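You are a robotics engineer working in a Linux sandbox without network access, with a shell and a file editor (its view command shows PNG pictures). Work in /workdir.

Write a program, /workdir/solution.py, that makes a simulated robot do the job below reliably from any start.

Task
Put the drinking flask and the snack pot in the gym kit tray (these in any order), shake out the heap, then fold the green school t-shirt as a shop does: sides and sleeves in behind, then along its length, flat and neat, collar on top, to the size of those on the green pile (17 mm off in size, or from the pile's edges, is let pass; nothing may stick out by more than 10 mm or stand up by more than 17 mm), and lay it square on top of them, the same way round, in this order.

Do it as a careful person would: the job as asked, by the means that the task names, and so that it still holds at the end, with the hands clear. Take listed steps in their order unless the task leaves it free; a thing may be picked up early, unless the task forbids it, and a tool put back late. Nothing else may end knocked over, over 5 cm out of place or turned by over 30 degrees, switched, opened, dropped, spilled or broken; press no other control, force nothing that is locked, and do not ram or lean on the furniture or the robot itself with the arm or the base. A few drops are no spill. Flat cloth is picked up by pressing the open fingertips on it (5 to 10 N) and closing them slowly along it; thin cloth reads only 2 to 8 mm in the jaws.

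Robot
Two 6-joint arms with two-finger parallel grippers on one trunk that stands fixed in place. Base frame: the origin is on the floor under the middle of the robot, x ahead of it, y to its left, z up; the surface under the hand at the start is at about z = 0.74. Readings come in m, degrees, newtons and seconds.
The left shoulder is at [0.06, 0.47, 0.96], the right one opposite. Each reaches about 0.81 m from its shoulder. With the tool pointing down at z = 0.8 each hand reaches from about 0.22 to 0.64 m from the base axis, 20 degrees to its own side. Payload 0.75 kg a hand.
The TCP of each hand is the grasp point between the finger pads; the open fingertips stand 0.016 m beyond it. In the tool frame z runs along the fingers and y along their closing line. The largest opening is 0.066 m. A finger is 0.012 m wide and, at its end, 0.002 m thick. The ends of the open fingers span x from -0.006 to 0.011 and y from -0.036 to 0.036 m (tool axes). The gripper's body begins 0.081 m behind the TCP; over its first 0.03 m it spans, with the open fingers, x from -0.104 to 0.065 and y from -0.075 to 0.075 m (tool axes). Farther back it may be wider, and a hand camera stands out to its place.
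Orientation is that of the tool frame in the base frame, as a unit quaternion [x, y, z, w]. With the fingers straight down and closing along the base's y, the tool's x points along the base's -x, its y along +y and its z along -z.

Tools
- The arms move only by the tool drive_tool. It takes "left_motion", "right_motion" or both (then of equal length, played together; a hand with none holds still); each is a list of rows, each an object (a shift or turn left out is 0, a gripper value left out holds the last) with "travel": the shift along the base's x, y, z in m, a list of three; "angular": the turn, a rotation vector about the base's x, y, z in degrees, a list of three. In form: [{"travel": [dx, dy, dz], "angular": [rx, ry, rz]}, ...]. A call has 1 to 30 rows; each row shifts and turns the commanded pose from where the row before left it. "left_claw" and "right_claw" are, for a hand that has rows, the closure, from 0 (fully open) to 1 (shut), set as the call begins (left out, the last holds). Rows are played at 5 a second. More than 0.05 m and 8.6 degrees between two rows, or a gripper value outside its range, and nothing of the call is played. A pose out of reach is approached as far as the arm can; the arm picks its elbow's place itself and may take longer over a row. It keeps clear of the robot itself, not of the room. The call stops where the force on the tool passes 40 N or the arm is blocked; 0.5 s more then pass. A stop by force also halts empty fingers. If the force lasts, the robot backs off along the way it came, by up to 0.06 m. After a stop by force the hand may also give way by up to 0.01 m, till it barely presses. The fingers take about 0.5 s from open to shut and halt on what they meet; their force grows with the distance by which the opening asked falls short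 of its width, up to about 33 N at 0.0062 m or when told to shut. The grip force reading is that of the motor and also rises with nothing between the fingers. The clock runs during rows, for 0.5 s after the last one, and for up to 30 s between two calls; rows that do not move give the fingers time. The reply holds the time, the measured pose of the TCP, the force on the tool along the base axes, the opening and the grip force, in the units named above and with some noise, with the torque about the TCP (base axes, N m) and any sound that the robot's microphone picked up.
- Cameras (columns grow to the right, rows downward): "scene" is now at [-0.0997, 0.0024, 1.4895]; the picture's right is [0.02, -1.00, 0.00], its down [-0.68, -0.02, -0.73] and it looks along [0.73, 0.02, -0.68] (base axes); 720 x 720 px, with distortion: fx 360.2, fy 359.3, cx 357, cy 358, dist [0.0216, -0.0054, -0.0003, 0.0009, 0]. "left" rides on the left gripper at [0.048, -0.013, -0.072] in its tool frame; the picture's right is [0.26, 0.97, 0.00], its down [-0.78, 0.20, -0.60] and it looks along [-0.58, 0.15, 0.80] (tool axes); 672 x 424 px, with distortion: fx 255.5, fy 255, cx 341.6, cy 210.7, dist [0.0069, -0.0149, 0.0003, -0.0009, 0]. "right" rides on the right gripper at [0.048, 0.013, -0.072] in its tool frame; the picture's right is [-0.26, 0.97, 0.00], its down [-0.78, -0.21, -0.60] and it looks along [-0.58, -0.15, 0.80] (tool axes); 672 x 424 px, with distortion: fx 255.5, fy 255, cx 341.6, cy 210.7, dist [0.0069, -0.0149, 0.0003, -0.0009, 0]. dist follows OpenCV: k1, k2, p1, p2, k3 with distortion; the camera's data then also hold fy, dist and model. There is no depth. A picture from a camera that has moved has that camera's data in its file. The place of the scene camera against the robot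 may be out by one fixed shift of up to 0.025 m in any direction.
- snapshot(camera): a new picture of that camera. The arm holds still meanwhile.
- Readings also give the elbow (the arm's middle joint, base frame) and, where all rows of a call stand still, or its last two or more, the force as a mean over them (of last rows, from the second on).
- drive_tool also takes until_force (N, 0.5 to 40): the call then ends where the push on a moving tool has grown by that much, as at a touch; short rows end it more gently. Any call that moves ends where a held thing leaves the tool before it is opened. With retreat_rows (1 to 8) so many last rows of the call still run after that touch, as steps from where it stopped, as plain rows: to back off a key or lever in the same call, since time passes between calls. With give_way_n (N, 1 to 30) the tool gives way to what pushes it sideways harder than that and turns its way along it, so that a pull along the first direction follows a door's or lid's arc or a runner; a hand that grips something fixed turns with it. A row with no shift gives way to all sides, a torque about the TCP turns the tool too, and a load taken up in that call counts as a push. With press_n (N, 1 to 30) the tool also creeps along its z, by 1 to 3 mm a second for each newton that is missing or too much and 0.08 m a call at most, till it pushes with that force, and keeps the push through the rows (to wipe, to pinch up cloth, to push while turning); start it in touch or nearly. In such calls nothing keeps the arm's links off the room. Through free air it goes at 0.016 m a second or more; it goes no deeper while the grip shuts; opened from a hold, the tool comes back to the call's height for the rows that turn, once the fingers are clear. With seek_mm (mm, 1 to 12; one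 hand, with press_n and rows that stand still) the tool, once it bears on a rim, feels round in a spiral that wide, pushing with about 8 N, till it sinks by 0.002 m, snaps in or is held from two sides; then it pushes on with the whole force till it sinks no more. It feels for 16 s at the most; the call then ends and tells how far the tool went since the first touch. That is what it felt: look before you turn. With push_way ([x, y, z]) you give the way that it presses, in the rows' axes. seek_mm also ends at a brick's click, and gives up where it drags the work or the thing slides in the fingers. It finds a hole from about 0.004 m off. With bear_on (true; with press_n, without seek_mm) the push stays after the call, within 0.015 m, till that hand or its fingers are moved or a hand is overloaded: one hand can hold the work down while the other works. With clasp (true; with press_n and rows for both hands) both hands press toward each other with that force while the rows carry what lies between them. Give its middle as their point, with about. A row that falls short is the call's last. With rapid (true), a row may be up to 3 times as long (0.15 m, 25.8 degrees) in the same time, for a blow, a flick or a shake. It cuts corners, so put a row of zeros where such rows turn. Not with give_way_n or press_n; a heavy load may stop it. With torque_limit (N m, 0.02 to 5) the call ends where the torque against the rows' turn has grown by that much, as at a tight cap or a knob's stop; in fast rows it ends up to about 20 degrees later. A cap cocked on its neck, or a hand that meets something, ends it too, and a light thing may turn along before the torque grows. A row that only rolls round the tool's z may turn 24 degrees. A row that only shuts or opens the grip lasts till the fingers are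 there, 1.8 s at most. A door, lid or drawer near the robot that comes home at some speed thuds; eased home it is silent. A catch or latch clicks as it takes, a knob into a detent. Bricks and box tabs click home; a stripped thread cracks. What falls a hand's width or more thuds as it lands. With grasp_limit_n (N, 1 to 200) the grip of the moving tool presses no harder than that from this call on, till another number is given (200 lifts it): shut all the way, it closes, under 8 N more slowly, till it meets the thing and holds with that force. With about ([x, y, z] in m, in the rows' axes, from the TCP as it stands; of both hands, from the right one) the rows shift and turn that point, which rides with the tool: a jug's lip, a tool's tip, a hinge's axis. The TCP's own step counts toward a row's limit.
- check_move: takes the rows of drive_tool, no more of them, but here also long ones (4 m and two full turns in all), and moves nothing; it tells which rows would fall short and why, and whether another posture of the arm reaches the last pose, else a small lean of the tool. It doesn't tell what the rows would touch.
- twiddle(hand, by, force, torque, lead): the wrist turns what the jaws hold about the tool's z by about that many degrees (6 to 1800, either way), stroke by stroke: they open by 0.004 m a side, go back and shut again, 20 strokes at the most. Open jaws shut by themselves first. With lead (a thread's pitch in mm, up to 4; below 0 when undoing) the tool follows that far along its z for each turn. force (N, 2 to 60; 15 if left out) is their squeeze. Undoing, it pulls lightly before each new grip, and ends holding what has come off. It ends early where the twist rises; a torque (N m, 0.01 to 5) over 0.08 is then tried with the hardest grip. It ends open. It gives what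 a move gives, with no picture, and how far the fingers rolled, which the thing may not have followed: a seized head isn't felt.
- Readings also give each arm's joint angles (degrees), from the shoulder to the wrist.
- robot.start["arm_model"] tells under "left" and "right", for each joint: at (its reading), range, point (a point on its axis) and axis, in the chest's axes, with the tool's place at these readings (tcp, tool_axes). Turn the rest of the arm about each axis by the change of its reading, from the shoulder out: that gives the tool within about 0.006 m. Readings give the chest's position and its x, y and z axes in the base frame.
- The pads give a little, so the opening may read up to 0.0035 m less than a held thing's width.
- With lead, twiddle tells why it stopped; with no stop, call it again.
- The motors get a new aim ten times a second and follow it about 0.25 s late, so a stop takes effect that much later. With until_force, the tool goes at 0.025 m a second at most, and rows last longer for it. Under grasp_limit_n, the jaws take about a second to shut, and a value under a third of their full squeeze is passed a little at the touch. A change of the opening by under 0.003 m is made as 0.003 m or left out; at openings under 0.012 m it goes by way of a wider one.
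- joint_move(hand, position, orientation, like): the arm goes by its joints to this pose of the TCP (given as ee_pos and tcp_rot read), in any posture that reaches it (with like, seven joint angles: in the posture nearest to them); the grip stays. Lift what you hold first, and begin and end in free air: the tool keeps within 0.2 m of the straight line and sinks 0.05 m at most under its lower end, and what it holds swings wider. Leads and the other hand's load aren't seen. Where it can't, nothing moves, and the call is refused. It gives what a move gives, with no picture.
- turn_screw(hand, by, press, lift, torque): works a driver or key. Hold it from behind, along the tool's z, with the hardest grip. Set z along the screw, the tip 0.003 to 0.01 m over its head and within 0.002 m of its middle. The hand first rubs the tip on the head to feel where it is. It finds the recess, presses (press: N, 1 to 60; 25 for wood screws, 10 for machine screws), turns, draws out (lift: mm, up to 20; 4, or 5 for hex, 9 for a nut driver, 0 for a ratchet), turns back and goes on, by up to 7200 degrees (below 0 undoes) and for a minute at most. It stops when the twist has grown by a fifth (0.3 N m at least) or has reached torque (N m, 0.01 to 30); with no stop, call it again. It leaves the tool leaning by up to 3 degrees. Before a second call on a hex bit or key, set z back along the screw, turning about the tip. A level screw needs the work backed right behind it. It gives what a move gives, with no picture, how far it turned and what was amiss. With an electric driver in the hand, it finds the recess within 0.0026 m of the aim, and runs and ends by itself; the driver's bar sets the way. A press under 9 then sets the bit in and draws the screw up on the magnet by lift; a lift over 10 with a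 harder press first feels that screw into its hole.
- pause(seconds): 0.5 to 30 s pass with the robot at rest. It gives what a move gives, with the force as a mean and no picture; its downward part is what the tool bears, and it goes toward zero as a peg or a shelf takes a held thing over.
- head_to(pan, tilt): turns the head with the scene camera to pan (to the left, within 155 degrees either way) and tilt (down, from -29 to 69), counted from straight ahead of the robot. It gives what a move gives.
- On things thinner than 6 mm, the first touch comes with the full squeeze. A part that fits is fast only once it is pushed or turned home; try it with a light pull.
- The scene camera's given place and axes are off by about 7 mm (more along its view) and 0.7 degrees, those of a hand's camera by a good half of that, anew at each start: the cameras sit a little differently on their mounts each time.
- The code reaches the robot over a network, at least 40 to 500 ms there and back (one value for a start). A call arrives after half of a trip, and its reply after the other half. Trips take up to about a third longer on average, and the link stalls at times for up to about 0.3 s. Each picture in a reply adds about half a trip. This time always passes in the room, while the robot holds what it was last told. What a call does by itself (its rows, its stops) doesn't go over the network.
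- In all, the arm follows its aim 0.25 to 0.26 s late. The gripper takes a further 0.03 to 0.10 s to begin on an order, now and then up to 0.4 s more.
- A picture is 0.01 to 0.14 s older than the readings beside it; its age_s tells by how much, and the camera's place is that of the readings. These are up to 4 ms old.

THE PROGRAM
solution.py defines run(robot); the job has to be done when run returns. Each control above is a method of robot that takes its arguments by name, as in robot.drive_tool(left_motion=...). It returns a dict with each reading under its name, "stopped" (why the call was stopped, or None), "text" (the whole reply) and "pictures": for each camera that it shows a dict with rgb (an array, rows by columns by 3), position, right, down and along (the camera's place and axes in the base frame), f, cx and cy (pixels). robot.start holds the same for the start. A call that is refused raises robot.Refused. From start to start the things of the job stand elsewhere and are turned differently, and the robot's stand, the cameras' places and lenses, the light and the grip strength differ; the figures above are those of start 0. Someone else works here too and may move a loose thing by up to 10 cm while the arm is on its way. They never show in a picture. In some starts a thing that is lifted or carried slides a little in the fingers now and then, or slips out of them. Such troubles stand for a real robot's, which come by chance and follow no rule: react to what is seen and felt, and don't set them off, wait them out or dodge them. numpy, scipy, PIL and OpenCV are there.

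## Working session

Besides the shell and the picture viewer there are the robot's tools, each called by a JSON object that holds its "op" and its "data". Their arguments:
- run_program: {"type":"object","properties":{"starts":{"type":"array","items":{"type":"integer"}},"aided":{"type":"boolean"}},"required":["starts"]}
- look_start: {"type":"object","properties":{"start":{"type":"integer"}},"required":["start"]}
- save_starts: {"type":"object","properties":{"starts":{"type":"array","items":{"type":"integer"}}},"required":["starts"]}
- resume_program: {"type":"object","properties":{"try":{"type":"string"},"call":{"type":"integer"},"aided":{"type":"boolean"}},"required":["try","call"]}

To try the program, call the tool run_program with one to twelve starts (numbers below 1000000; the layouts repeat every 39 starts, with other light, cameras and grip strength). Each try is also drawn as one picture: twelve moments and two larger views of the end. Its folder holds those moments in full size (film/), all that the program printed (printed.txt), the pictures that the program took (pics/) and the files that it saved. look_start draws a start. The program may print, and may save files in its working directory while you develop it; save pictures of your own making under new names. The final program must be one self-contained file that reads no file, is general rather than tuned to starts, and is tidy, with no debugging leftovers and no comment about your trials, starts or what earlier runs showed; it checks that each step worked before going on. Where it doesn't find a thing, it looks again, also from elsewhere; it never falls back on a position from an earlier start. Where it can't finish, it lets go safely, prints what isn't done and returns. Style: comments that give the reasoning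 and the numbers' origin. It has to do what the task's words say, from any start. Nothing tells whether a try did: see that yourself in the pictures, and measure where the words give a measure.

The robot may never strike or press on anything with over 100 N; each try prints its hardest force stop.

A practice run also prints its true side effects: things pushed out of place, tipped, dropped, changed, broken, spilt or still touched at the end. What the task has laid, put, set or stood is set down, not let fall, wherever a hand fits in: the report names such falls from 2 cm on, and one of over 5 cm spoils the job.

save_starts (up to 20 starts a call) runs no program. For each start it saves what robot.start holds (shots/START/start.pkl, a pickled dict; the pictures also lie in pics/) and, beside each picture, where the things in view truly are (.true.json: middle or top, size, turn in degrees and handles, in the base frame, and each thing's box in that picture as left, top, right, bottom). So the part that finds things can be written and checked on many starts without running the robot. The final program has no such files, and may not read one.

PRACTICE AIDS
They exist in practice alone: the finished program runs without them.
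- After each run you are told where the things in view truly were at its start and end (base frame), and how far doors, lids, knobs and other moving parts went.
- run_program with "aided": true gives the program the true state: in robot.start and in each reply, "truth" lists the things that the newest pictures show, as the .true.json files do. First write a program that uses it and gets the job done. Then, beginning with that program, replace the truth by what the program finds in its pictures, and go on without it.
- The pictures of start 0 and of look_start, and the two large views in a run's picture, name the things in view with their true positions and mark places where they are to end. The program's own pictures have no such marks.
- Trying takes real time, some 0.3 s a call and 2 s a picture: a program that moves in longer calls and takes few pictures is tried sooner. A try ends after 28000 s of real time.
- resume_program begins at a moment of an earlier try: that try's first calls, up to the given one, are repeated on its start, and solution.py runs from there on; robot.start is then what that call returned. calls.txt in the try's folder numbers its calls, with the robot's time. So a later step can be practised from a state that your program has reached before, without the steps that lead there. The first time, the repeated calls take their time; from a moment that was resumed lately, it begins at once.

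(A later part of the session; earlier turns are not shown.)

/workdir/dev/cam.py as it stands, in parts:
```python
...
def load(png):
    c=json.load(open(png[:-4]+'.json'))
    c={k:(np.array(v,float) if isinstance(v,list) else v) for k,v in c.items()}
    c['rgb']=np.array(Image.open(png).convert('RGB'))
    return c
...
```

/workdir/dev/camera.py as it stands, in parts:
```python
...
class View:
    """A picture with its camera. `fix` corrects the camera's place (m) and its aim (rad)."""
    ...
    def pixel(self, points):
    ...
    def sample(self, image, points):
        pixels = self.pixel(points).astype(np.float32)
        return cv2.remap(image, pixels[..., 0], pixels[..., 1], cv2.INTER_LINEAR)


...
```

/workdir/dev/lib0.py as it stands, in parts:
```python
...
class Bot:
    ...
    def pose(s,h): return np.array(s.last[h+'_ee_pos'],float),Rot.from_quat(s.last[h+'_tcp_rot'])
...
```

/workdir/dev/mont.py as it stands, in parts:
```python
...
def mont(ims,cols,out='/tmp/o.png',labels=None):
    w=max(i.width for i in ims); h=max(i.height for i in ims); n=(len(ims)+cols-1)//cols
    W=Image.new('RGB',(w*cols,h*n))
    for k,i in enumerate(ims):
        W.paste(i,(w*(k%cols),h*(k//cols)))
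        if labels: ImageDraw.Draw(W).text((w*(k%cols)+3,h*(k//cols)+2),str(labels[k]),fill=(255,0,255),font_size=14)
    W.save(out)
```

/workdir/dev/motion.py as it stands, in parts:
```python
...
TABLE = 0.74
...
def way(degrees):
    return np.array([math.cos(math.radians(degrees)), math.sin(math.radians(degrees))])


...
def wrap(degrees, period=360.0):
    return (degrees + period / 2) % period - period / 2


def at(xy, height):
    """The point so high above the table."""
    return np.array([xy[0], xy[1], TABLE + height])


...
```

View /tmp/o.png

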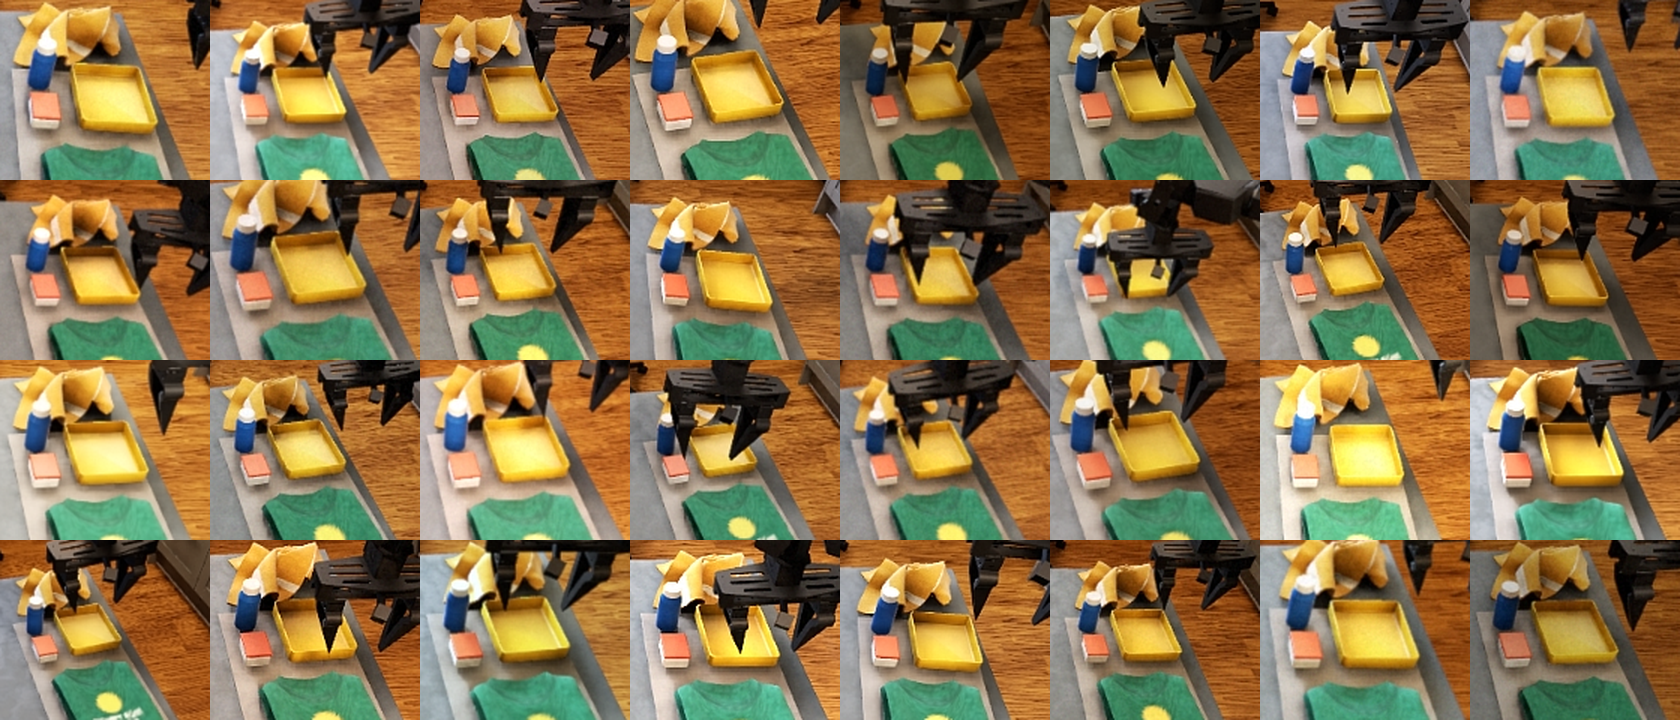

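```bash
cd /workdir; cat > dev/things.py <<'E'


# ----------------------------------------------------------------------------------------------
# Finding the solid things
# ----------------------------------------------------------------------------------------------
TABLE_X, TABLE_Y = (0.215, 0.90), (-0.465, 0.525)      # the part of the table top that the head sees
BOARD = 0.006                                           # the board that all but the heap stand on
POT_LONG, POT_WIDE, POT_TALL = 0.064, 0.050, 0.033
FLASK_WIDE, FLASK_TALL, FLASK_BLUE = 0.044, 0.103, 0.082   # blue up to its white cap
TRAY_LONG, TRAY_WIDE, TRAY_TALL, TRAY_FLOOR = 0.150, 0.130, 0.030, 0.004
PILE_LONG, PILE_WIDE, PILE_TALL = 0.229, 0.189, 0.042


def ramp(values, low, high):
    return np.clip((values - low) / (high - low), 0, 1)


def colours(view, balance):
    """Hue (degrees), saturation and brightness, after the table's grey has been made neutral."""
    rgb = cv2.GaussianBlur(view.rgb.astype(np.float32), (0, 0), 0.6) / np.float32(balance)
    return np.moveaxis(cv2.cvtColor(rgb + np.float32(0.02), cv2.COLOR_RGB2HSV), -1, 0)


def table_grey(view):
    """The median colour of the pale, bare table."""
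    x, y = np.meshgrid(np.linspace(0.25, 0.85, 40), np.linspace(-0.12, 0.48, 40))
    rgb = view.sample(view.rgb, np.stack([x, y, np.full_like(x, TABLE)], -1)).reshape(-1, 3).astype(float)
    bare = rgb.min(1) > np.maximum(0.7 * rgb.max(1), 50)
    return np.median(rgb[bare] if bare.any() else rgb, axis=0)


def likeness(view, balance, hues, least_saturation, least_brightness):
    """From 0 to 1, how well each pixel fits this colour."""
    hue, saturation, brightness = colours(view, balance)
    off = np.abs(wrap(hue - sum(hues) / 2)) - (hues[1] - hues[0]) / 2
    return (ramp(-off, -4, 4) * ramp(saturation, least_saturation * 0.6, least_saturation * 1.4)
            * ramp(brightness, least_brightness * 0.7, least_brightness * 1.3)).astype(np.float32)


BLUE, ORANGE, YELLOW = ((198, 240), 0.42, 0.12), ((0, 29), 0.30, 0.7), ((41, 70), 0.30, 0.4)
GREEN = ((105, 180), 0.27, 0.04)


def box(long, wide, low, high):
    return np.array([[x * long / 2, y * wide / 2, z] for x in (-1, 1) for y in (-1, 1) for z in (low, high)])


def placed(shape, pose):
    """The points of a shape at the pose (x, y, yaw in degrees), standing on the board."""
    return Rotation.from_euler("z", pose[2], degrees=True).apply(shape) + at(pose, BOARD)


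ROUND = np.array([way(angle) * FLASK_WIDE / 2 for angle in range(0, 360, 20)])
SHAPES = {
    "pot": (ORANGE, box(POT_LONG, POT_WIDE, POT_TALL - 0.006, POT_TALL)),
    "flask": (BLUE, np.array([[*rim, z] for rim in ROUND for z in (0, FLASK_BLUE - 0.012)])),
    "lying flask": (BLUE, np.array([[x, rim[0], rim[1] + FLASK_WIDE / 2] for rim in ROUND
                                    for x in (-FLASK_BLUE / 2, FLASK_BLUE / 2)])),
    "tray": (YELLOW, box(TRAY_LONG, TRAY_WIDE, 0, TRAY_TALL)),
    "pile": (GREEN, box(PILE_LONG, PILE_WIDE, 0.006, PILE_TALL - 0.004)),
}


def outline_fit(view, like, shape, pose, margin):
    """The colour's step across the shape's outline, `margin` pixels to either side, from 0 to 1."""
    hull = cv2.convexHull(view.pixel(placed(shape, pose)).astype(np.float32))[:, 0].astype(float)
    edges = np.roll(hull, -1, 0) - hull
    lengths = np.linalg.norm(edges, axis=1) + 1e-9
    normals = np.c_[edges[:, 1], -edges[:, 0]] / lengths[:, None]
    spots = hull[:, None] + edges[:, None] * ((np.arange(24) + 0.5) / 24)[:, None]
    step = 0.0
    for offset in (-1, -0.5, 0.5, 1):
        points = spots + normals[:, None] * offset * margin
        seen = ndimage.map_coordinates(like, [points[..., 1], points[..., 0]], order=1).mean(1)
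        step -= np.sign(offset) * (seen @ lengths) / lengths.sum() / 2
    return step


def locate(view, balance, name, near=None, within=0.05):
    """The best pose (x, y, yaw) of the named thing on the table, and how well it fits."""
    colour, shape = SHAPES[name]
    like = likeness(view, balance, *colour)
    cell = 0.004
    x, y = np.meshgrid(np.arange(*TABLE_X, cell), np.arange(*TABLE_Y, cell), indexing="ij")
    plan = view.sample(like, np.stack([x, y, np.full_like(x, TABLE + BOARD + shape[:, 2].mean())], -1))
    # A patch of the thing's size that is full of its colour, with little of it around.
    size = max(int(np.ptp(shape[:, 1]) / cell), 3)
    fill = ndimage.uniform_filter(plan, size) - 0.5 * ndimage.uniform_filter(plan, 2 * size)
    if near is not None:
        fill[np.hypot(x - near[0], y - near[1]) > within] = -1
    spot = np.unravel_index(np.argmax(fill), fill.shape)
    per_metre = view.focal[0] / np.linalg.norm(at((x[spot], y[spot]), 0) - view.place)
    yaws = (0,) if name == "flask" else range(-75, 91, 15)
    poses = [np.array([x[spot] + dx, y[spot], yaw]) for yaw in yaws for dx in (-0.008, 0.008)]
    for margin in (0.012, 0.004):
        def misfit(pose):
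            return -outline_fit(view, like, shape, pose, margin * per_metre)
        fits = [optimize.minimize(misfit, pose, method="Nelder-Mead", options={
            "initial_simplex": np.vstack([pose, pose + np.diag([margin / 2, margin / 2, 4])]),
            "xatol": 0.05, "fatol": 3e-4, "maxfev": 120}) for pose in sorted(poses, key=misfit)[:3]]
        best = min(fits, key=lambda fit: fit.fun)
        poses = [best.x]
    return np.array([*best.x[:2], wrap(best.x[2], 180)]), -best.fun
E
cat > dev/t_th.py <<'E'
import sys,glob,pickle,json,time; sys.path.insert(0,'dev')
import cam; from mont import *
exec(''.join(open(f'dev/{f}.py').read() for f in ('motion','camera','things')))
np.set_printoptions(precision=1,suppress=True,linewidth=200)
N={'pot':'snack pot','flask':'drinking flask','tray':'gym kit tray','pile':'folded green t-shirt'}
ims=[]
for s in (0,2,4,5,8,11):
    P=pickle.load(open(f'runs/006_start{s}/pics.pkl','rb')); fix=pickle.load(open(f'/tmp/fix{s}.pkl','rb'))
    V=View(cam.load(f'runs/006_start{s}/pics/'+P[0]['file']),fix); g=table_grey(V); o=''; t0=time.time()
    im=cv2.resize(V.rgb,None,fx=2,fy=2,interpolation=cv2.INTER_CUBIC)
    for n in N:
        p,q=locate(V,g,n); T=[x for p_ in P for x in p_['truth'] if x['name']==N[n]]; t=max(T,key=lambda x:x['centre'][2])
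        o+=f" {n} {(p[:2]-t['centre'][:2])*1000} {wrap(p[2]-t['yaw']-90,180):.1f} q={q:.2f}"
        cv2.polylines(im,[cv2.convexHull((V.pixel(placed(SHAPES[n][1],p))*2+.5).astype(np.float32)).astype(np.int32)],True,(255,0,255),1)
    print(s,o,'lying %.2f'%locate(V,g,'lying flask')[1],'%.1fs'%(time.time()-t0))
    u=(V.pixel(at([.5,-.32],0))*2).astype(int); ims.append(Image.fromarray(im[u[1]-200:u[1]+180,u[0]-140:u[0]+160]))
    V=View(cam.load(f'runs/006_start{s}/pics/'+P[-2]['file']))
    print('   hand',[(n,(locate(V,g,n)[0]*[1000,1000,1]),round(locate(V,g,n)[1],2)) for n in ('pot','flask')])
mont(ims,6)
Q=[]
for s in range(39):
    V=View(cam.load(f'shots/{s}/pics/000_scene.png')); g=table_grey(V)
    r=[locate(V,g,n) for n in N]; Q.append([x[1] for x in r]+[np.linalg.norm(r[0][0][:2]-r[1][0][:2]),np.linalg.norm(r[0][0][:2]-r[2][0][:2]),np.linalg.norm(r[0][0][:2]-r[3][0][:2])])
np.set_printoptions(precision=3); print(np.percentile(Q,[0,10,50,90,100],axis=0))
E
python3 dev/t_th.py | sed 's/array//g;s/np.float..//g'
```

```text
0  pot [0.3 1.7] 2.9 q=0.67 flask [6.9 0.5] 25.3 q=0.49 tray [20.4 -0.5] -1.4 q=0.32 pile [13.9 13.3] -0.7 q=0.32 lying 0.50 0.4s
   hand [('pot', ([ 579.3, -248. ,   -4.4]), (0.87)), ('flask', ([ 671. , -253.7,    2.9]), (0.73))]
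2  pot [1.  3.5] 1.0 q=0.73 flask [5.7 1.5] 0.5 q=0.59 tray [ 6.9 -7.1] 0.5 q=0.45 pile [12.3 13. ] -1.0 q=0.30 lying 0.57 0.4s
   hand [('pot', ([ 564.9, -245.7,    0.5]), (0.59)), ('flask', ([ 656.5, -246.6,    3.9]), (0.67))]
4  pot [0.6 2.6] 1.9 q=0.39 flask [ 7.7 -3. ] -1.8 q=0.48 tray [ 12.9 -14.5] 1.2 q=0.14 pile [ 98.  485.2] -60.0 q=0.15 lying 0.47 0.4s
   hand [('pot', ([ 583.2, -218.5,  -12.5]), (0.32)), ('flask', ([ 645.4, -207.9,   19.1]), (0.61))]
5  pot [-0.3  3.5] 2.4 q=0.61 flask [6.  3.3] 4.7 q=0.53 tray [22.3  1.3] 0.0 q=0.34 pile [11.3 16.3] -0.7 q=0.31 lying 0.53 0.4s
   hand [('pot', ([ 578.5, -229.7,  -12.2]), (0.45)), ('flask', ([ 652.9, -228.3,    8.7]), (0.57))]
8  pot [1.1 1.1] 2.3 q=0.62 flask [7.6 0.6] -0.5 q=0.51 tray [10.6 -7.2] 4.0 q=0.28 pile [ -3.8 -27.3] 89.9 q=0.37 lying 0.50 0.4s
   hand [('pot', ([ 576.1, -229.8,    7.6]), (0.68)), ('flask', ([ 662.6, -217. ,   11.6]), (0.52))]
11  pot [-2.3  0.1] -0.4 q=0.58 flask [6.1 0.1] 7.0 q=0.49 tray [24.4 -2.4] 1.8 q=0.39 pile [12. 10.] -1.5 q=0.30 lying 0.50 0.4s
   hand [('pot', ([ 576.2, -240.9,   -5. ]), (0.55)), ('flask', ([ 666.3, -247.8,   -0. ]), (0.6))]
[[0.282 0.289 0.1   0.129 0.076 0.112 0.188]
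 [0.385 0.341 0.162 0.152 0.092 0.139 0.192]
 [0.587 0.455 0.303 0.298 0.095 0.145 0.222]
 [0.682 0.53  0.444 0.339 0.099 0.153 0.424]
 [0.757 0.545 0.619 0.437 0.88  0.976 0.551]]
```

View /tmp/o.png

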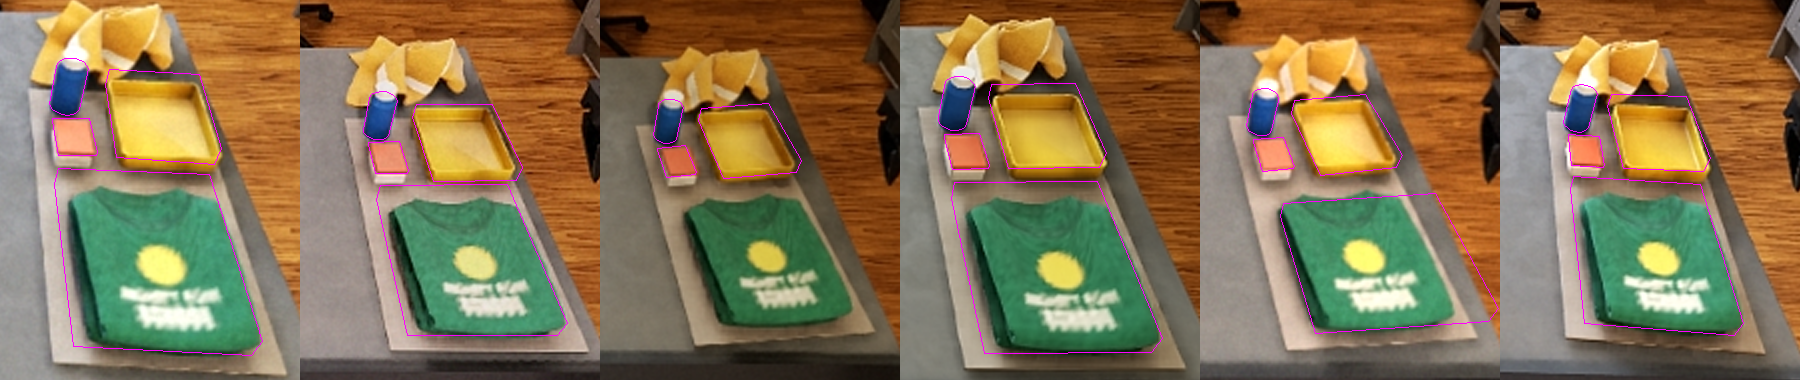

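```bash
cd /workdir; ls; ls dev runs; cat dev/motion.py
```

```text
dev
pics
runs
shots
solution.py
start0
dev:
cam.py
camera.py
debug.py
e2.py
e3.py
e4.py
fake.py
lib0.py
mont.py
motion.py
t_cal.py
t_col.py
t_th.py
things.py

runs:
003_start0
004_start0
004_start1
004_start3
005_start0
005_start1
005_start10
005_start11
005_start16
005_start3
005_start4
005_start5
005_start6
005_start7
005_start8
005_start9
006_start0
006_start11
006_start2
006_start4
006_start5
006_start8
import math

import cv2
import numpy as np
from scipy import ndimage, optimize
from scipy.spatial.transform import Rotation

# ----------------------------------------------------------------------------------------------
# The arms
# ----------------------------------------------------------------------------------------------
HANDS = ("left", "right")
SIDE = {"left": 1.0, "right": -1.0}
SHOULDER = {hand: np.array([0.06, 0.47 * SIDE[hand], 0.96]) for hand in HANDS}
UPPER_ARM, FOREARM, WRIST_TO_TCP = 0.3059, 0.300, 0.200     # link lengths from arm_model
TCP_TO_TIP = 0.016
TABLE = 0.74
UP = np.array([0.0, 0.0, 1.0])
FINGERS_DOWN = Rotation.from_quat([0, 1, 0, 0])


class Trouble(Exception):
    """A step went wrong in a way that its caller has to deal with."""


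def unit(v):
    return np.asarray(v, float) / max(np.linalg.norm(v), 1e-9)


def way(degrees):
    return np.array([math.cos(math.radians(degrees)), math.sin(math.radians(degrees))])


def bearing(v):
    return math.degrees(math.atan2(v[1], v[0]))


def wrap(degrees, period=360.0):
    return (degrees + period / 2) % period - period / 2


def at(xy, height):
    """The point so high above the table."""
    return np.array([xy[0], xy[1], TABLE + height])


def leaning(lean, towards):
    """The turn that swings hanging fingers by `lean` degrees towards that bearing."""
    return Rotation.from_rotvec([*(way(towards - 90) * lean), 0], degrees=True)


def tool(yaw=0.0, lean=0.0, towards=None):
    """Fingers down, closing across the bearing `yaw`, then leant (by default towards `yaw`)."""
    return (leaning(lean, yaw if towards is None else towards)
            * Rotation.from_euler("z", yaw, degrees=True) * FINGERS_DOWN)


def outwards(hand, point):
    return bearing(np.asarray(point)[:2] - SHOULDER[hand][:2])


def reachable(hand, tip, turn):
    """Inverse kinematics, keeping off the joints' ends and the two singular postures."""
    axes = turn.as_matrix()
    wrist = tip - axes[:, 2] * (WRIST_TO_TCP + TCP_TO_TIP) - SHOULDER[hand]
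    span = np.linalg.norm(wrist)
    # Close to full stretch (0.606 m) the joints' friction reads as tens of newtons at the tool.
    if not 0.2 < span < 0.588:
        return False
    rise = math.atan2(math.hypot(wrist[0], wrist[1]), wrist[2])
    upper = rise - math.acos((UPPER_ARM ** 2 + span ** 2 - FOREARM ** 2) / (2 * UPPER_ARM * span))
    fore = rise + math.acos((FOREARM ** 2 + span ** 2 - UPPER_ARM ** 2) / (2 * FOREARM * span))
    forearm = Rotation.from_euler("ZY", [math.atan2(wrist[1], wrist[0]), fore])
    local = forearm.inv() * turn
    if local.apply(UP)[2] > math.cos(math.radians(14)):
        return False
    roll, pitch, spin = local.as_euler("ZYZ", degrees=True)
    # The upper arm stands 11.3 degrees ahead of the shoulder's reading, which ends at 70.
    return math.degrees(upper) - 11.3 < 68 and pitch < 122 and abs(roll) < 130 and abs(spin) < 168


def within_reach(hand, tip, turn):
    """`turn`, leant away from the shoulder by as little as lets the arm get there; else None."""
    towards = outwards(hand, tip)
    for lean in range(0, 111, 5):
        if reachable(hand, tip, leaning(lean, towards) * turn):
            low, high = max(lean - 5, 0), lean
            while high - low > 0.3:
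                middle = (low + high) / 2
                if reachable(hand, tip, leaning(middle, towards) * turn):
                    high = middle
                else:
                    low = middle
            return leaning(high, towards) * turn
    return None


def blend(first, second, share):
    return Rotation.from_rotvec((second * first.inv()).as_rotvec() * share) * first


class Arms:
    """Moves the fingertips through way points. A way point is (tip, turn); None keeps either."""

    def __init__(self, robot):
        self.robot = robot
        self.reply = robot.start if "left_ee_pos" in robot.start else robot.pause(seconds=0.5)
        self.aim, self.wish = {}, {}
        for hand in HANDS:
            self.take_over(hand)

    def take_over(self, hand):
        """After a stop the robot's commanded pose is the measured one."""
        self.aim[hand] = (self.tip(hand), self.turn(hand))
        self.wish[hand] = self.turn(hand)

    def turn(self, hand):
        return Rotation.from_quat(self.reply[hand + "_tcp_rot"])

    def tip(self, hand):
        return np.array(self.reply[hand + "_ee_pos"]) + self.turn(hand).apply(UP) * TCP_TO_TIP

    def opening(self, hand):
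        return self.reply[hand + "_width"]

    def plan(self, paths, speed, rows, rapid):
        """The poses of all rows, five a second; the hands pass their way points together."""
        factor = 3 if rapid else 1
        longest, widest = min(speed * 0.2, 0.046 * factor), 8.4 * factor
        poses = {hand: [self.aim[hand]] for hand in paths}
        wish = {hand: self.wish[hand] for hand in paths}
        for leg in range(max(map(len, paths.values()))):
            ends = {}
            for hand, path in paths.items():
                tip, turn = path[leg] if leg < len(path) else (None, None)
                ends[hand] = (poses[hand][-1][0] if tip is None else np.asarray(tip, float),
                              wish[hand] if turn is None else turn)
            count = max(rows[leg] if leg < len(rows) else 1, *(
                math.ceil(np.linalg.norm(ends[hand][0] - poses[hand][-1][0]) / longest - 1e-6)
                for hand in paths))
            while True:
                steps = {hand: self.leg(hand, poses[hand][-1][0], wish[hand], *ends[hand], count)
                         for hand in paths}
                sharpest = max(math.degrees((b[1] * a[1].inv()).magnitude()) for hand in paths
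                               for a, b in zip([poses[hand][-1]] + steps[hand], steps[hand]))
                if sharpest <= widest:
                    break
                count = math.ceil(count * min(sharpest / widest, 30) + 0.01)
                if count > 120:
                    raise Trouble("no smooth way for the wrist")
            for hand in paths:
                poses[hand] += steps[hand]
                wish[hand] = ends[hand][1]
        return poses, wish

    def leg(self, hand, tip, turn, end_tip, end_turn, count):
        steps = []
        for share in np.arange(1, count + 1) / count:
            point = tip + (end_tip - tip) * share
            pose = within_reach(hand, point, blend(turn, end_turn, share))
            if pose is None:
                raise Trouble(f"the {hand} hand cannot reach {np.round(point, 3)}")
            steps.append((point, pose))
        return steps

    def move(self, paths, speed=0.23, rows=(), claw=None, **options):
        """Plays the paths ({hand: way points}); `rows` are the least rows for each leg.
        Returns why the robot stopped short, or None."""
        poses, wish = self.plan(paths, speed, rows, options.get("rapid", False))
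        motions = {}
        for hand in paths:
            tcp = [tip - turn.apply(UP) * TCP_TO_TIP for tip, turn in poses[hand]]
            turns = [turn for _, turn in poses[hand]]
            motions[hand] = [
                {"travel": (tcp[i + 1] - tcp[i]).tolist(),
                 "angular": (turns[i + 1] * turns[i].inv()).as_rotvec(degrees=True).tolist()}
                for i in range(len(tcp) - 1)]
            closure = claw.get(hand) if isinstance(claw, dict) else claw
            if closure is not None:
                options[hand + "_claw"] = closure
        for first in range(0, len(motions[hand]), 30):
            self.reply = self.robot.drive_tool(
                **{hand + "_motion": motions[hand][first:first + 30] for hand in paths}, **options)
            stop = self.reply["stopped"] or ("out of reach" if "out of reach" in self.reply["text"] else None)
            if stop:
                for hand in paths:
                    self.take_over(hand)
                return stop
        for hand in paths:
            self.aim[hand], self.wish[hand] = poses[hand][-1], wish[hand]
        return None

    def picture(self, camera):
        return self.robot.snapshot(camera=camera)["pictures"][camera]
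```

```bash
cd /workdir; cat dev/camera.py; cat dev/things.py; cat dev/debug.py; cat dev/e4.py
```

```text
# ----------------------------------------------------------------------------------------------
# The cameras
# ----------------------------------------------------------------------------------------------
class View:
    """A picture with its camera. `fix` corrects the camera's place (m) and its aim (rad)."""

    def __init__(self, picture, fix=(0.0,) * 6):
        self.picture = picture
        self.rgb = picture["rgb"]
        self.place = np.array(picture["position"], float) + fix[:3]
        given = Rotation.from_matrix(np.array([picture[key] for key in ("right", "down", "along")]).T)
        self.axes = (Rotation.from_rotvec(fix[3:]) * given).as_matrix()
        self.focal = np.array([picture["f"], picture.get("fy", picture["f"])])
        self.centre = np.array([picture["cx"], picture["cy"]])
        self.dist = np.array(picture.get("dist", np.zeros(5)), float)

    def pixel(self, points):
        local = (np.asarray(points, float) - self.place) @ self.axes
        depth = np.maximum(local[..., 2], 1e-3)
        x, y = local[..., 0] / depth, local[..., 1] / depth
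        k1, k2, p1, p2, k3 = self.dist
        square = np.minimum(x * x + y * y, 3.0)     # the lens model holds inside the picture only
        radial = 1 + square * (k1 + square * (k2 + square * k3))
        return np.stack([x * radial + 2 * p1 * x * y + p2 * (square + 2 * x * x),
                         y * radial + 2 * p2 * x * y + p1 * (square + 2 * y * y)], -1) * self.focal + self.centre

    def ray(self, pixels):
        flat = ((np.asarray(pixels, float) - self.centre) / self.focal).reshape(-1, 1, 2)
        flat = cv2.undistortPoints(flat, np.eye(3), self.dist).reshape(-1, 2)
        return (np.c_[flat, np.ones(len(flat))] @ self.axes.T).reshape(*np.shape(pixels)[:-1], 3)

    def on_plane(self, pixels, height):
        """x and y of what these pixels show, if it is so high above the table."""
        rays = self.ray(pixels)
        return self.place[:2] + rays[..., :2] * (TABLE + height - self.place[2]) / rays[..., 2:]

    def sample(self, image, points):
        pixels = self.pixel(points).astype(np.float32)
        return cv2.remap(image, pixels[..., 0], pixels[..., 1], cv2.INTER_LINEAR)


def finger_points(tip, turn, opening, side, along, beyond):
    """Points in the plane that a finger closes in: `along` it and `beyond` its inner face."""
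    along, beyond = np.broadcast_arrays(np.asarray(along, float), np.asarray(beyond, float))
    return tip + turn.apply(np.c_[np.full(along.size, FINGER_EDGE), side * (opening / 2 + beyond.ravel()),
                                  along.ravel()])


FINGER_EDGE = 0.006     # tool x of the finger's edge that faces the head: half its width


def see_fingertips(view, tip, turn, opening):
    """Finds the two open fingers, dark wedges against the table. Returns pairs (point, pixel)."""
    grey = cv2.cvtColor(view.rgb, cv2.COLOR_RGB2GRAY).astype(np.float32)
    middle = view.pixel(tip)
    column, row = np.round(middle).astype(int)
    bright = np.percentile(grey[max(row - 30, 0):row + 30, max(column - 40, 0):column + 40], 70)
    dark = np.clip((0.85 - grey / bright) / 0.65, 0, 1)

    def darkness(points, shifts):
        spots = view.pixel(points)[None] + shifts[:, None]
        return ndimage.map_coordinates(dark, [spots[..., 1], spots[..., 0]], order=1).mean(1)

    def contrast(side, shifts):
        back = np.linspace(0.002, 0.022, 6)
        inside = finger_points(tip, turn, opening, side, -back, 0.001 + 0.2 * back)
        inner = finger_points(tip, turn, opening, side, -back[:4], -0.006)
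        outer = finger_points(tip, turn, opening, side, -back[:3], 0.010 + 0.6 * back[:3])
        ahead = finger_points(tip, turn, opening, side, 0.005, [-0.002, 0.001, 0.004])
        return darkness(inside, shifts) - (darkness(inner, shifts) + darkness(outer, shifts)) / 3 \
            - darkness(ahead, shifts) / 2

    def square(reach, step):
        steps = np.arange(-reach, reach + step / 2, step)
        return np.stack(np.meshgrid(steps, steps), -1).reshape(-1, 2)

    shifts = square(30, 1.0)                        # 25 mm, 7 mm and 0.7 degrees, with room to spare
    shift = shifts[np.argmax(contrast(1, shifts) + contrast(-1, shifts))]
    found = []
    for side in (1, -1):
        shifts = shift + square(2.5, 0.25)
        scores = contrast(side, shifts)
        if scores.max() > 0.4:
            point = finger_points(tip, turn, opening, side, 0, 0)[0]
            found.append((point, view.pixel(point) + shifts[np.argmax(scores)]))
    return found


def fit_camera(picture, sightings):
    """The correction of the head camera that puts the fingertips where they were seen."""
    points, pixels = (np.array(part) for part in zip(*sightings))
    likely = np.array([0.016] * 3 + [math.radians(0.7)] * 3)

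    def misfit(fix):
        return np.r_[(View(picture, fix).pixel(points) - pixels).ravel(), fix / likely * 0.7]

    fix = optimize.least_squares(misfit, np.zeros(6), x_scale=likely, loss="soft_l1", f_scale=1.5).x
    return fix, np.linalg.norm(View(picture, fix).pixel(points) - pixels, axis=1)


# ----------------------------------------------------------------------------------------------
# Finding the solid things
# ----------------------------------------------------------------------------------------------
TABLE_X, TABLE_Y = (0.215, 0.90), (-0.465, 0.525)      # the part of the table top that the head sees
BOARD = 0.006                                           # the board that all but the heap stand on
POT_LONG, POT_WIDE, POT_TALL = 0.064, 0.050, 0.033
FLASK_WIDE, FLASK_TALL, FLASK_BLUE = 0.044, 0.103, 0.082   # blue up to its white cap
TRAY_LONG, TRAY_WIDE, TRAY_TALL, TRAY_FLOOR = 0.150, 0.130, 0.030, 0.004
PILE_LONG, PILE_WIDE, PILE_TALL = 0.229, 0.189, 0.042


def ramp(values, low, high):
    return np.clip((values - low) / (high - low), 0, 1)


def colours(view, balance):
    """Hue (degrees), saturation and brightness, after the table's grey has been made neutral."""
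    rgb = cv2.GaussianBlur(view.rgb.astype(np.float32), (0, 0), 0.6) / np.float32(balance)
    return np.moveaxis(cv2.cvtColor(rgb + np.float32(0.02), cv2.COLOR_RGB2HSV), -1, 0)


def table_grey(view):
    """The median colour of the pale, bare table."""
    x, y = np.meshgrid(np.linspace(0.25, 0.85, 40), np.linspace(-0.12, 0.48, 40))
    rgb = view.sample(view.rgb, np.stack([x, y, np.full_like(x, TABLE)], -1)).reshape(-1, 3).astype(float)
    bare = rgb.min(1) > np.maximum(0.7 * rgb.max(1), 50)
    return np.median(rgb[bare] if bare.any() else rgb, axis=0)


def likeness(view, balance, hues, least_saturation, least_brightness):
    """From 0 to 1, how well each pixel fits this colour."""
    hue, saturation, brightness = colours(view, balance)
    off = np.abs(wrap(hue - sum(hues) / 2)) - (hues[1] - hues[0]) / 2
    return (ramp(-off, -4, 4) * ramp(saturation, least_saturation * 0.6, least_saturation * 1.4)
            * ramp(brightness, least_brightness * 0.7, least_brightness * 1.3)).astype(np.float32)


BLUE, ORANGE, YELLOW = ((198, 240), 0.42, 0.12), ((0, 29), 0.30, 0.7), ((41, 70), 0.30, 0.4)
GREEN = ((105, 180), 0.27, 0.04)


def box(long, wide, low, high):
    return np.array([[x * long / 2, y * wide / 2, z] for x in (-1, 1) for y in (-1, 1) for z in (low, high)])


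def placed(shape, pose):
    """The points of a shape at the pose (x, y, yaw in degrees), standing on the board."""
    return Rotation.from_euler("z", pose[2], degrees=True).apply(shape) + at(pose, BOARD)


ROUND = np.array([way(angle) * FLASK_WIDE / 2 for angle in range(0, 360, 20)])
SHAPES = {
    "pot": (ORANGE, box(POT_LONG, POT_WIDE, POT_TALL - 0.006, POT_TALL)),
    "flask": (BLUE, np.array([[*rim, z] for rim in ROUND for z in (0, FLASK_BLUE - 0.012)])),
    "lying flask": (BLUE, np.array([[x, rim[0], rim[1] + FLASK_WIDE / 2] for rim in ROUND
                                    for x in (-FLASK_BLUE / 2, FLASK_BLUE / 2)])),
    "tray": (YELLOW, box(TRAY_LONG, TRAY_WIDE, 0, TRAY_TALL)),
    "pile": (GREEN, box(PILE_LONG, PILE_WIDE, 0.006, PILE_TALL - 0.004)),
}


def outline_fit(view, like, shape, pose, margin):
    """The colour's step across the shape's outline, `margin` pixels to either side, from 0 to 1."""
    hull = cv2.convexHull(view.pixel(placed(shape, pose)).astype(np.float32))[:, 0].astype(float)
    edges = np.roll(hull, -1, 0) - hull
    lengths = np.linalg.norm(edges, axis=1) + 1e-9
    normals = np.c_[edges[:, 1], -edges[:, 0]] / lengths[:, None]
    spots = hull[:, None] + edges[:, None] * ((np.arange(24) + 0.5) / 24)[:, None]
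    step = 0.0
    for offset in (-1, -0.5, 0.5, 1):
        points = spots + normals[:, None] * offset * margin
        seen = ndimage.map_coordinates(like, [points[..., 1], points[..., 0]], order=1).mean(1)
        step -= np.sign(offset) * (seen @ lengths) / lengths.sum() / 2
    return step


def locate(view, balance, name, near=None, within=0.05):
    """The best pose (x, y, yaw) of the named thing on the table, and how well it fits."""
    colour, shape = SHAPES[name]
    like = likeness(view, balance, *colour)
    cell = 0.004
    x, y = np.meshgrid(np.arange(*TABLE_X, cell), np.arange(*TABLE_Y, cell), indexing="ij")
    plan = view.sample(like, np.stack([x, y, np.full_like(x, TABLE + BOARD + shape[:, 2].mean())], -1))
    # A patch of the thing's size that is full of its colour, with little of it around.
    size = max(int(np.ptp(shape[:, 1]) / cell), 3)
    fill = ndimage.uniform_filter(plan, size) - 0.5 * ndimage.uniform_filter(plan, 2 * size)
    if near is not None:
        fill[np.hypot(x - near[0], y - near[1]) > within] = -1
    spot = np.unravel_index(np.argmax(fill), fill.shape)
    per_metre = view.focal[0] / np.linalg.norm(at((x[spot], y[spot]), 0) - view.place)
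    yaws = (0,) if name == "flask" else range(-75, 91, 15)
    poses = [np.array([x[spot] + dx, y[spot], yaw]) for yaw in yaws for dx in (-0.008, 0.008)]
    for margin in (0.012, 0.004):
        def misfit(pose):
            return -outline_fit(view, like, shape, pose, margin * per_metre)
        fits = [optimize.minimize(misfit, pose, method="Nelder-Mead", options={
            "initial_simplex": np.vstack([pose, pose + np.diag([margin / 2, margin / 2, 4])]),
            "xatol": 0.05, "fatol": 3e-4, "maxfev": 120}) for pose in sorted(poses, key=misfit)[:3]]
        best = min(fits, key=lambda fit: fit.fun)
        poses = [best.x]
    return np.array([*best.x[:2], wrap(best.x[2], 180)]), -best.fun

# ---- development only
import os, time, pickle, sys
START=int(os.getcwd().split('start')[-1].split('_')[0]) if 'start' in os.path.basename(os.getcwd()) else 0
_T0=time.time(); _LOG=open('log.txt','a') if 'runs' in os.getcwd() else sys.stdout
TRUTH=[None]; PICS=[]
def log(*a):
    print(*a,file=_LOG,flush=True)
def truth(name='green school t-shirt'):
    t=[x for x in (TRUTH[0] or []) if x['name']==name]
    return t[0] if t else None
_move=Arms.move; _pic=Arms.picture; _NCALL=[0]
def _lmove(s,paths,*a,**k):
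    stop=_move(s,paths,*a,**k); r=s.reply
    o='[%4.0f|%5.1f] %s'%(time.time()-_T0,r['clock'],sys._getframe(1).f_code.co_name[:12].ljust(12))
    for h in paths:
        z=s.turn(h).apply(UP)
        o+=' %s %s e=%s l=%.0f F=%s w=%.1f'%(h[0].upper(),np.round(s.tip(h),3),np.round((s.tip(h)-s.aim[h][0])*1000).astype(int),np.degrees(np.arccos(-z[2])),np.round(r[h+'_contact_force']).astype(int),r[h+'_width']*1000)
    ex=[l for l in r['text'].split('\n') if not l.startswith(('left_','right_','clock','chest','head','left joints allow','right joints allow','stops so far'))]
    log(o,*ex)
    return stop
def _lpic(s,camera):
    r=s.robot.snapshot(camera=camera); TRUTH[0]=r.get('truth') or TRUTH[0]; t=truth()
    f=sorted(x for x in os.listdir('pics') if x.endswith(camera+'.png'))
    f=f[-1] if f else '?'
    log('  pic',f,*((t['own_corners'],t.get('neck'),'open',t['lies_open'],'top',t['top_z']) if t and camera=='scene' else ()))
    PICS.append(dict(file=f,reply={k:v for k,v in s.reply.items() if k not in('pictures','truth')},truth=TRUTH[0],aim={h:(s.aim[h][0],s.aim[h][1].as_quat()) for h in HANDS}))
    pickle.dump(PICS,open('pics.pkl','wb'))
    return r['pictures'][camera]
Arms.move=_lmove; Arms.picture=_lpic
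def run(robot):
    A=Arms(robot)
    A.reply=robot.head_to(pan=0,tilt=45)
    A.move({'left':[(at([.33,.40],.24),tool(0))],'right':[(at([.33,-.42],.24),tool(0))]})
    A.picture('scene')
    for l,r,yl,yr,claw in (([.30,.36],[.30,-.08],0,0,0),([.62,.36],[.60,-.09],0,0,0),([.62,.36],[.60,-.09],0,0,1),([.30,.36],[.30,-.08],0,0,1),([.30,.36],[.30,-.08],-60,60,1),([.70,.30],[.64,-.08],-15,30,1)):
        P={'left':(l,yl),'right':(r,yr)}
        A.move({h:[(A.aim[h][0]+UP*0.05,None),(at(p,.08),tool(y)),(at(p,.02),None)] for h,(p,y) in P.items()},claw=claw)
        A.picture('scene')
    A.move({'left':[(at([.6,.36],.2),tool(0)),(at([.33,.40],.24),tool(0))],'right':[(at([.58,-.08],.2),tool(0)),(at([.52,-.24],.17),tool(0))]},claw=0)
    A.picture('right'); A.picture('scene')
    A.move({'right':[(at([.58,-.24],.15),tool(0,15))]})
    A.picture('right')
    A.move({'right':[(at([.45,-.31],.2),tool(0,30,180))]})
    A.picture('right')
```

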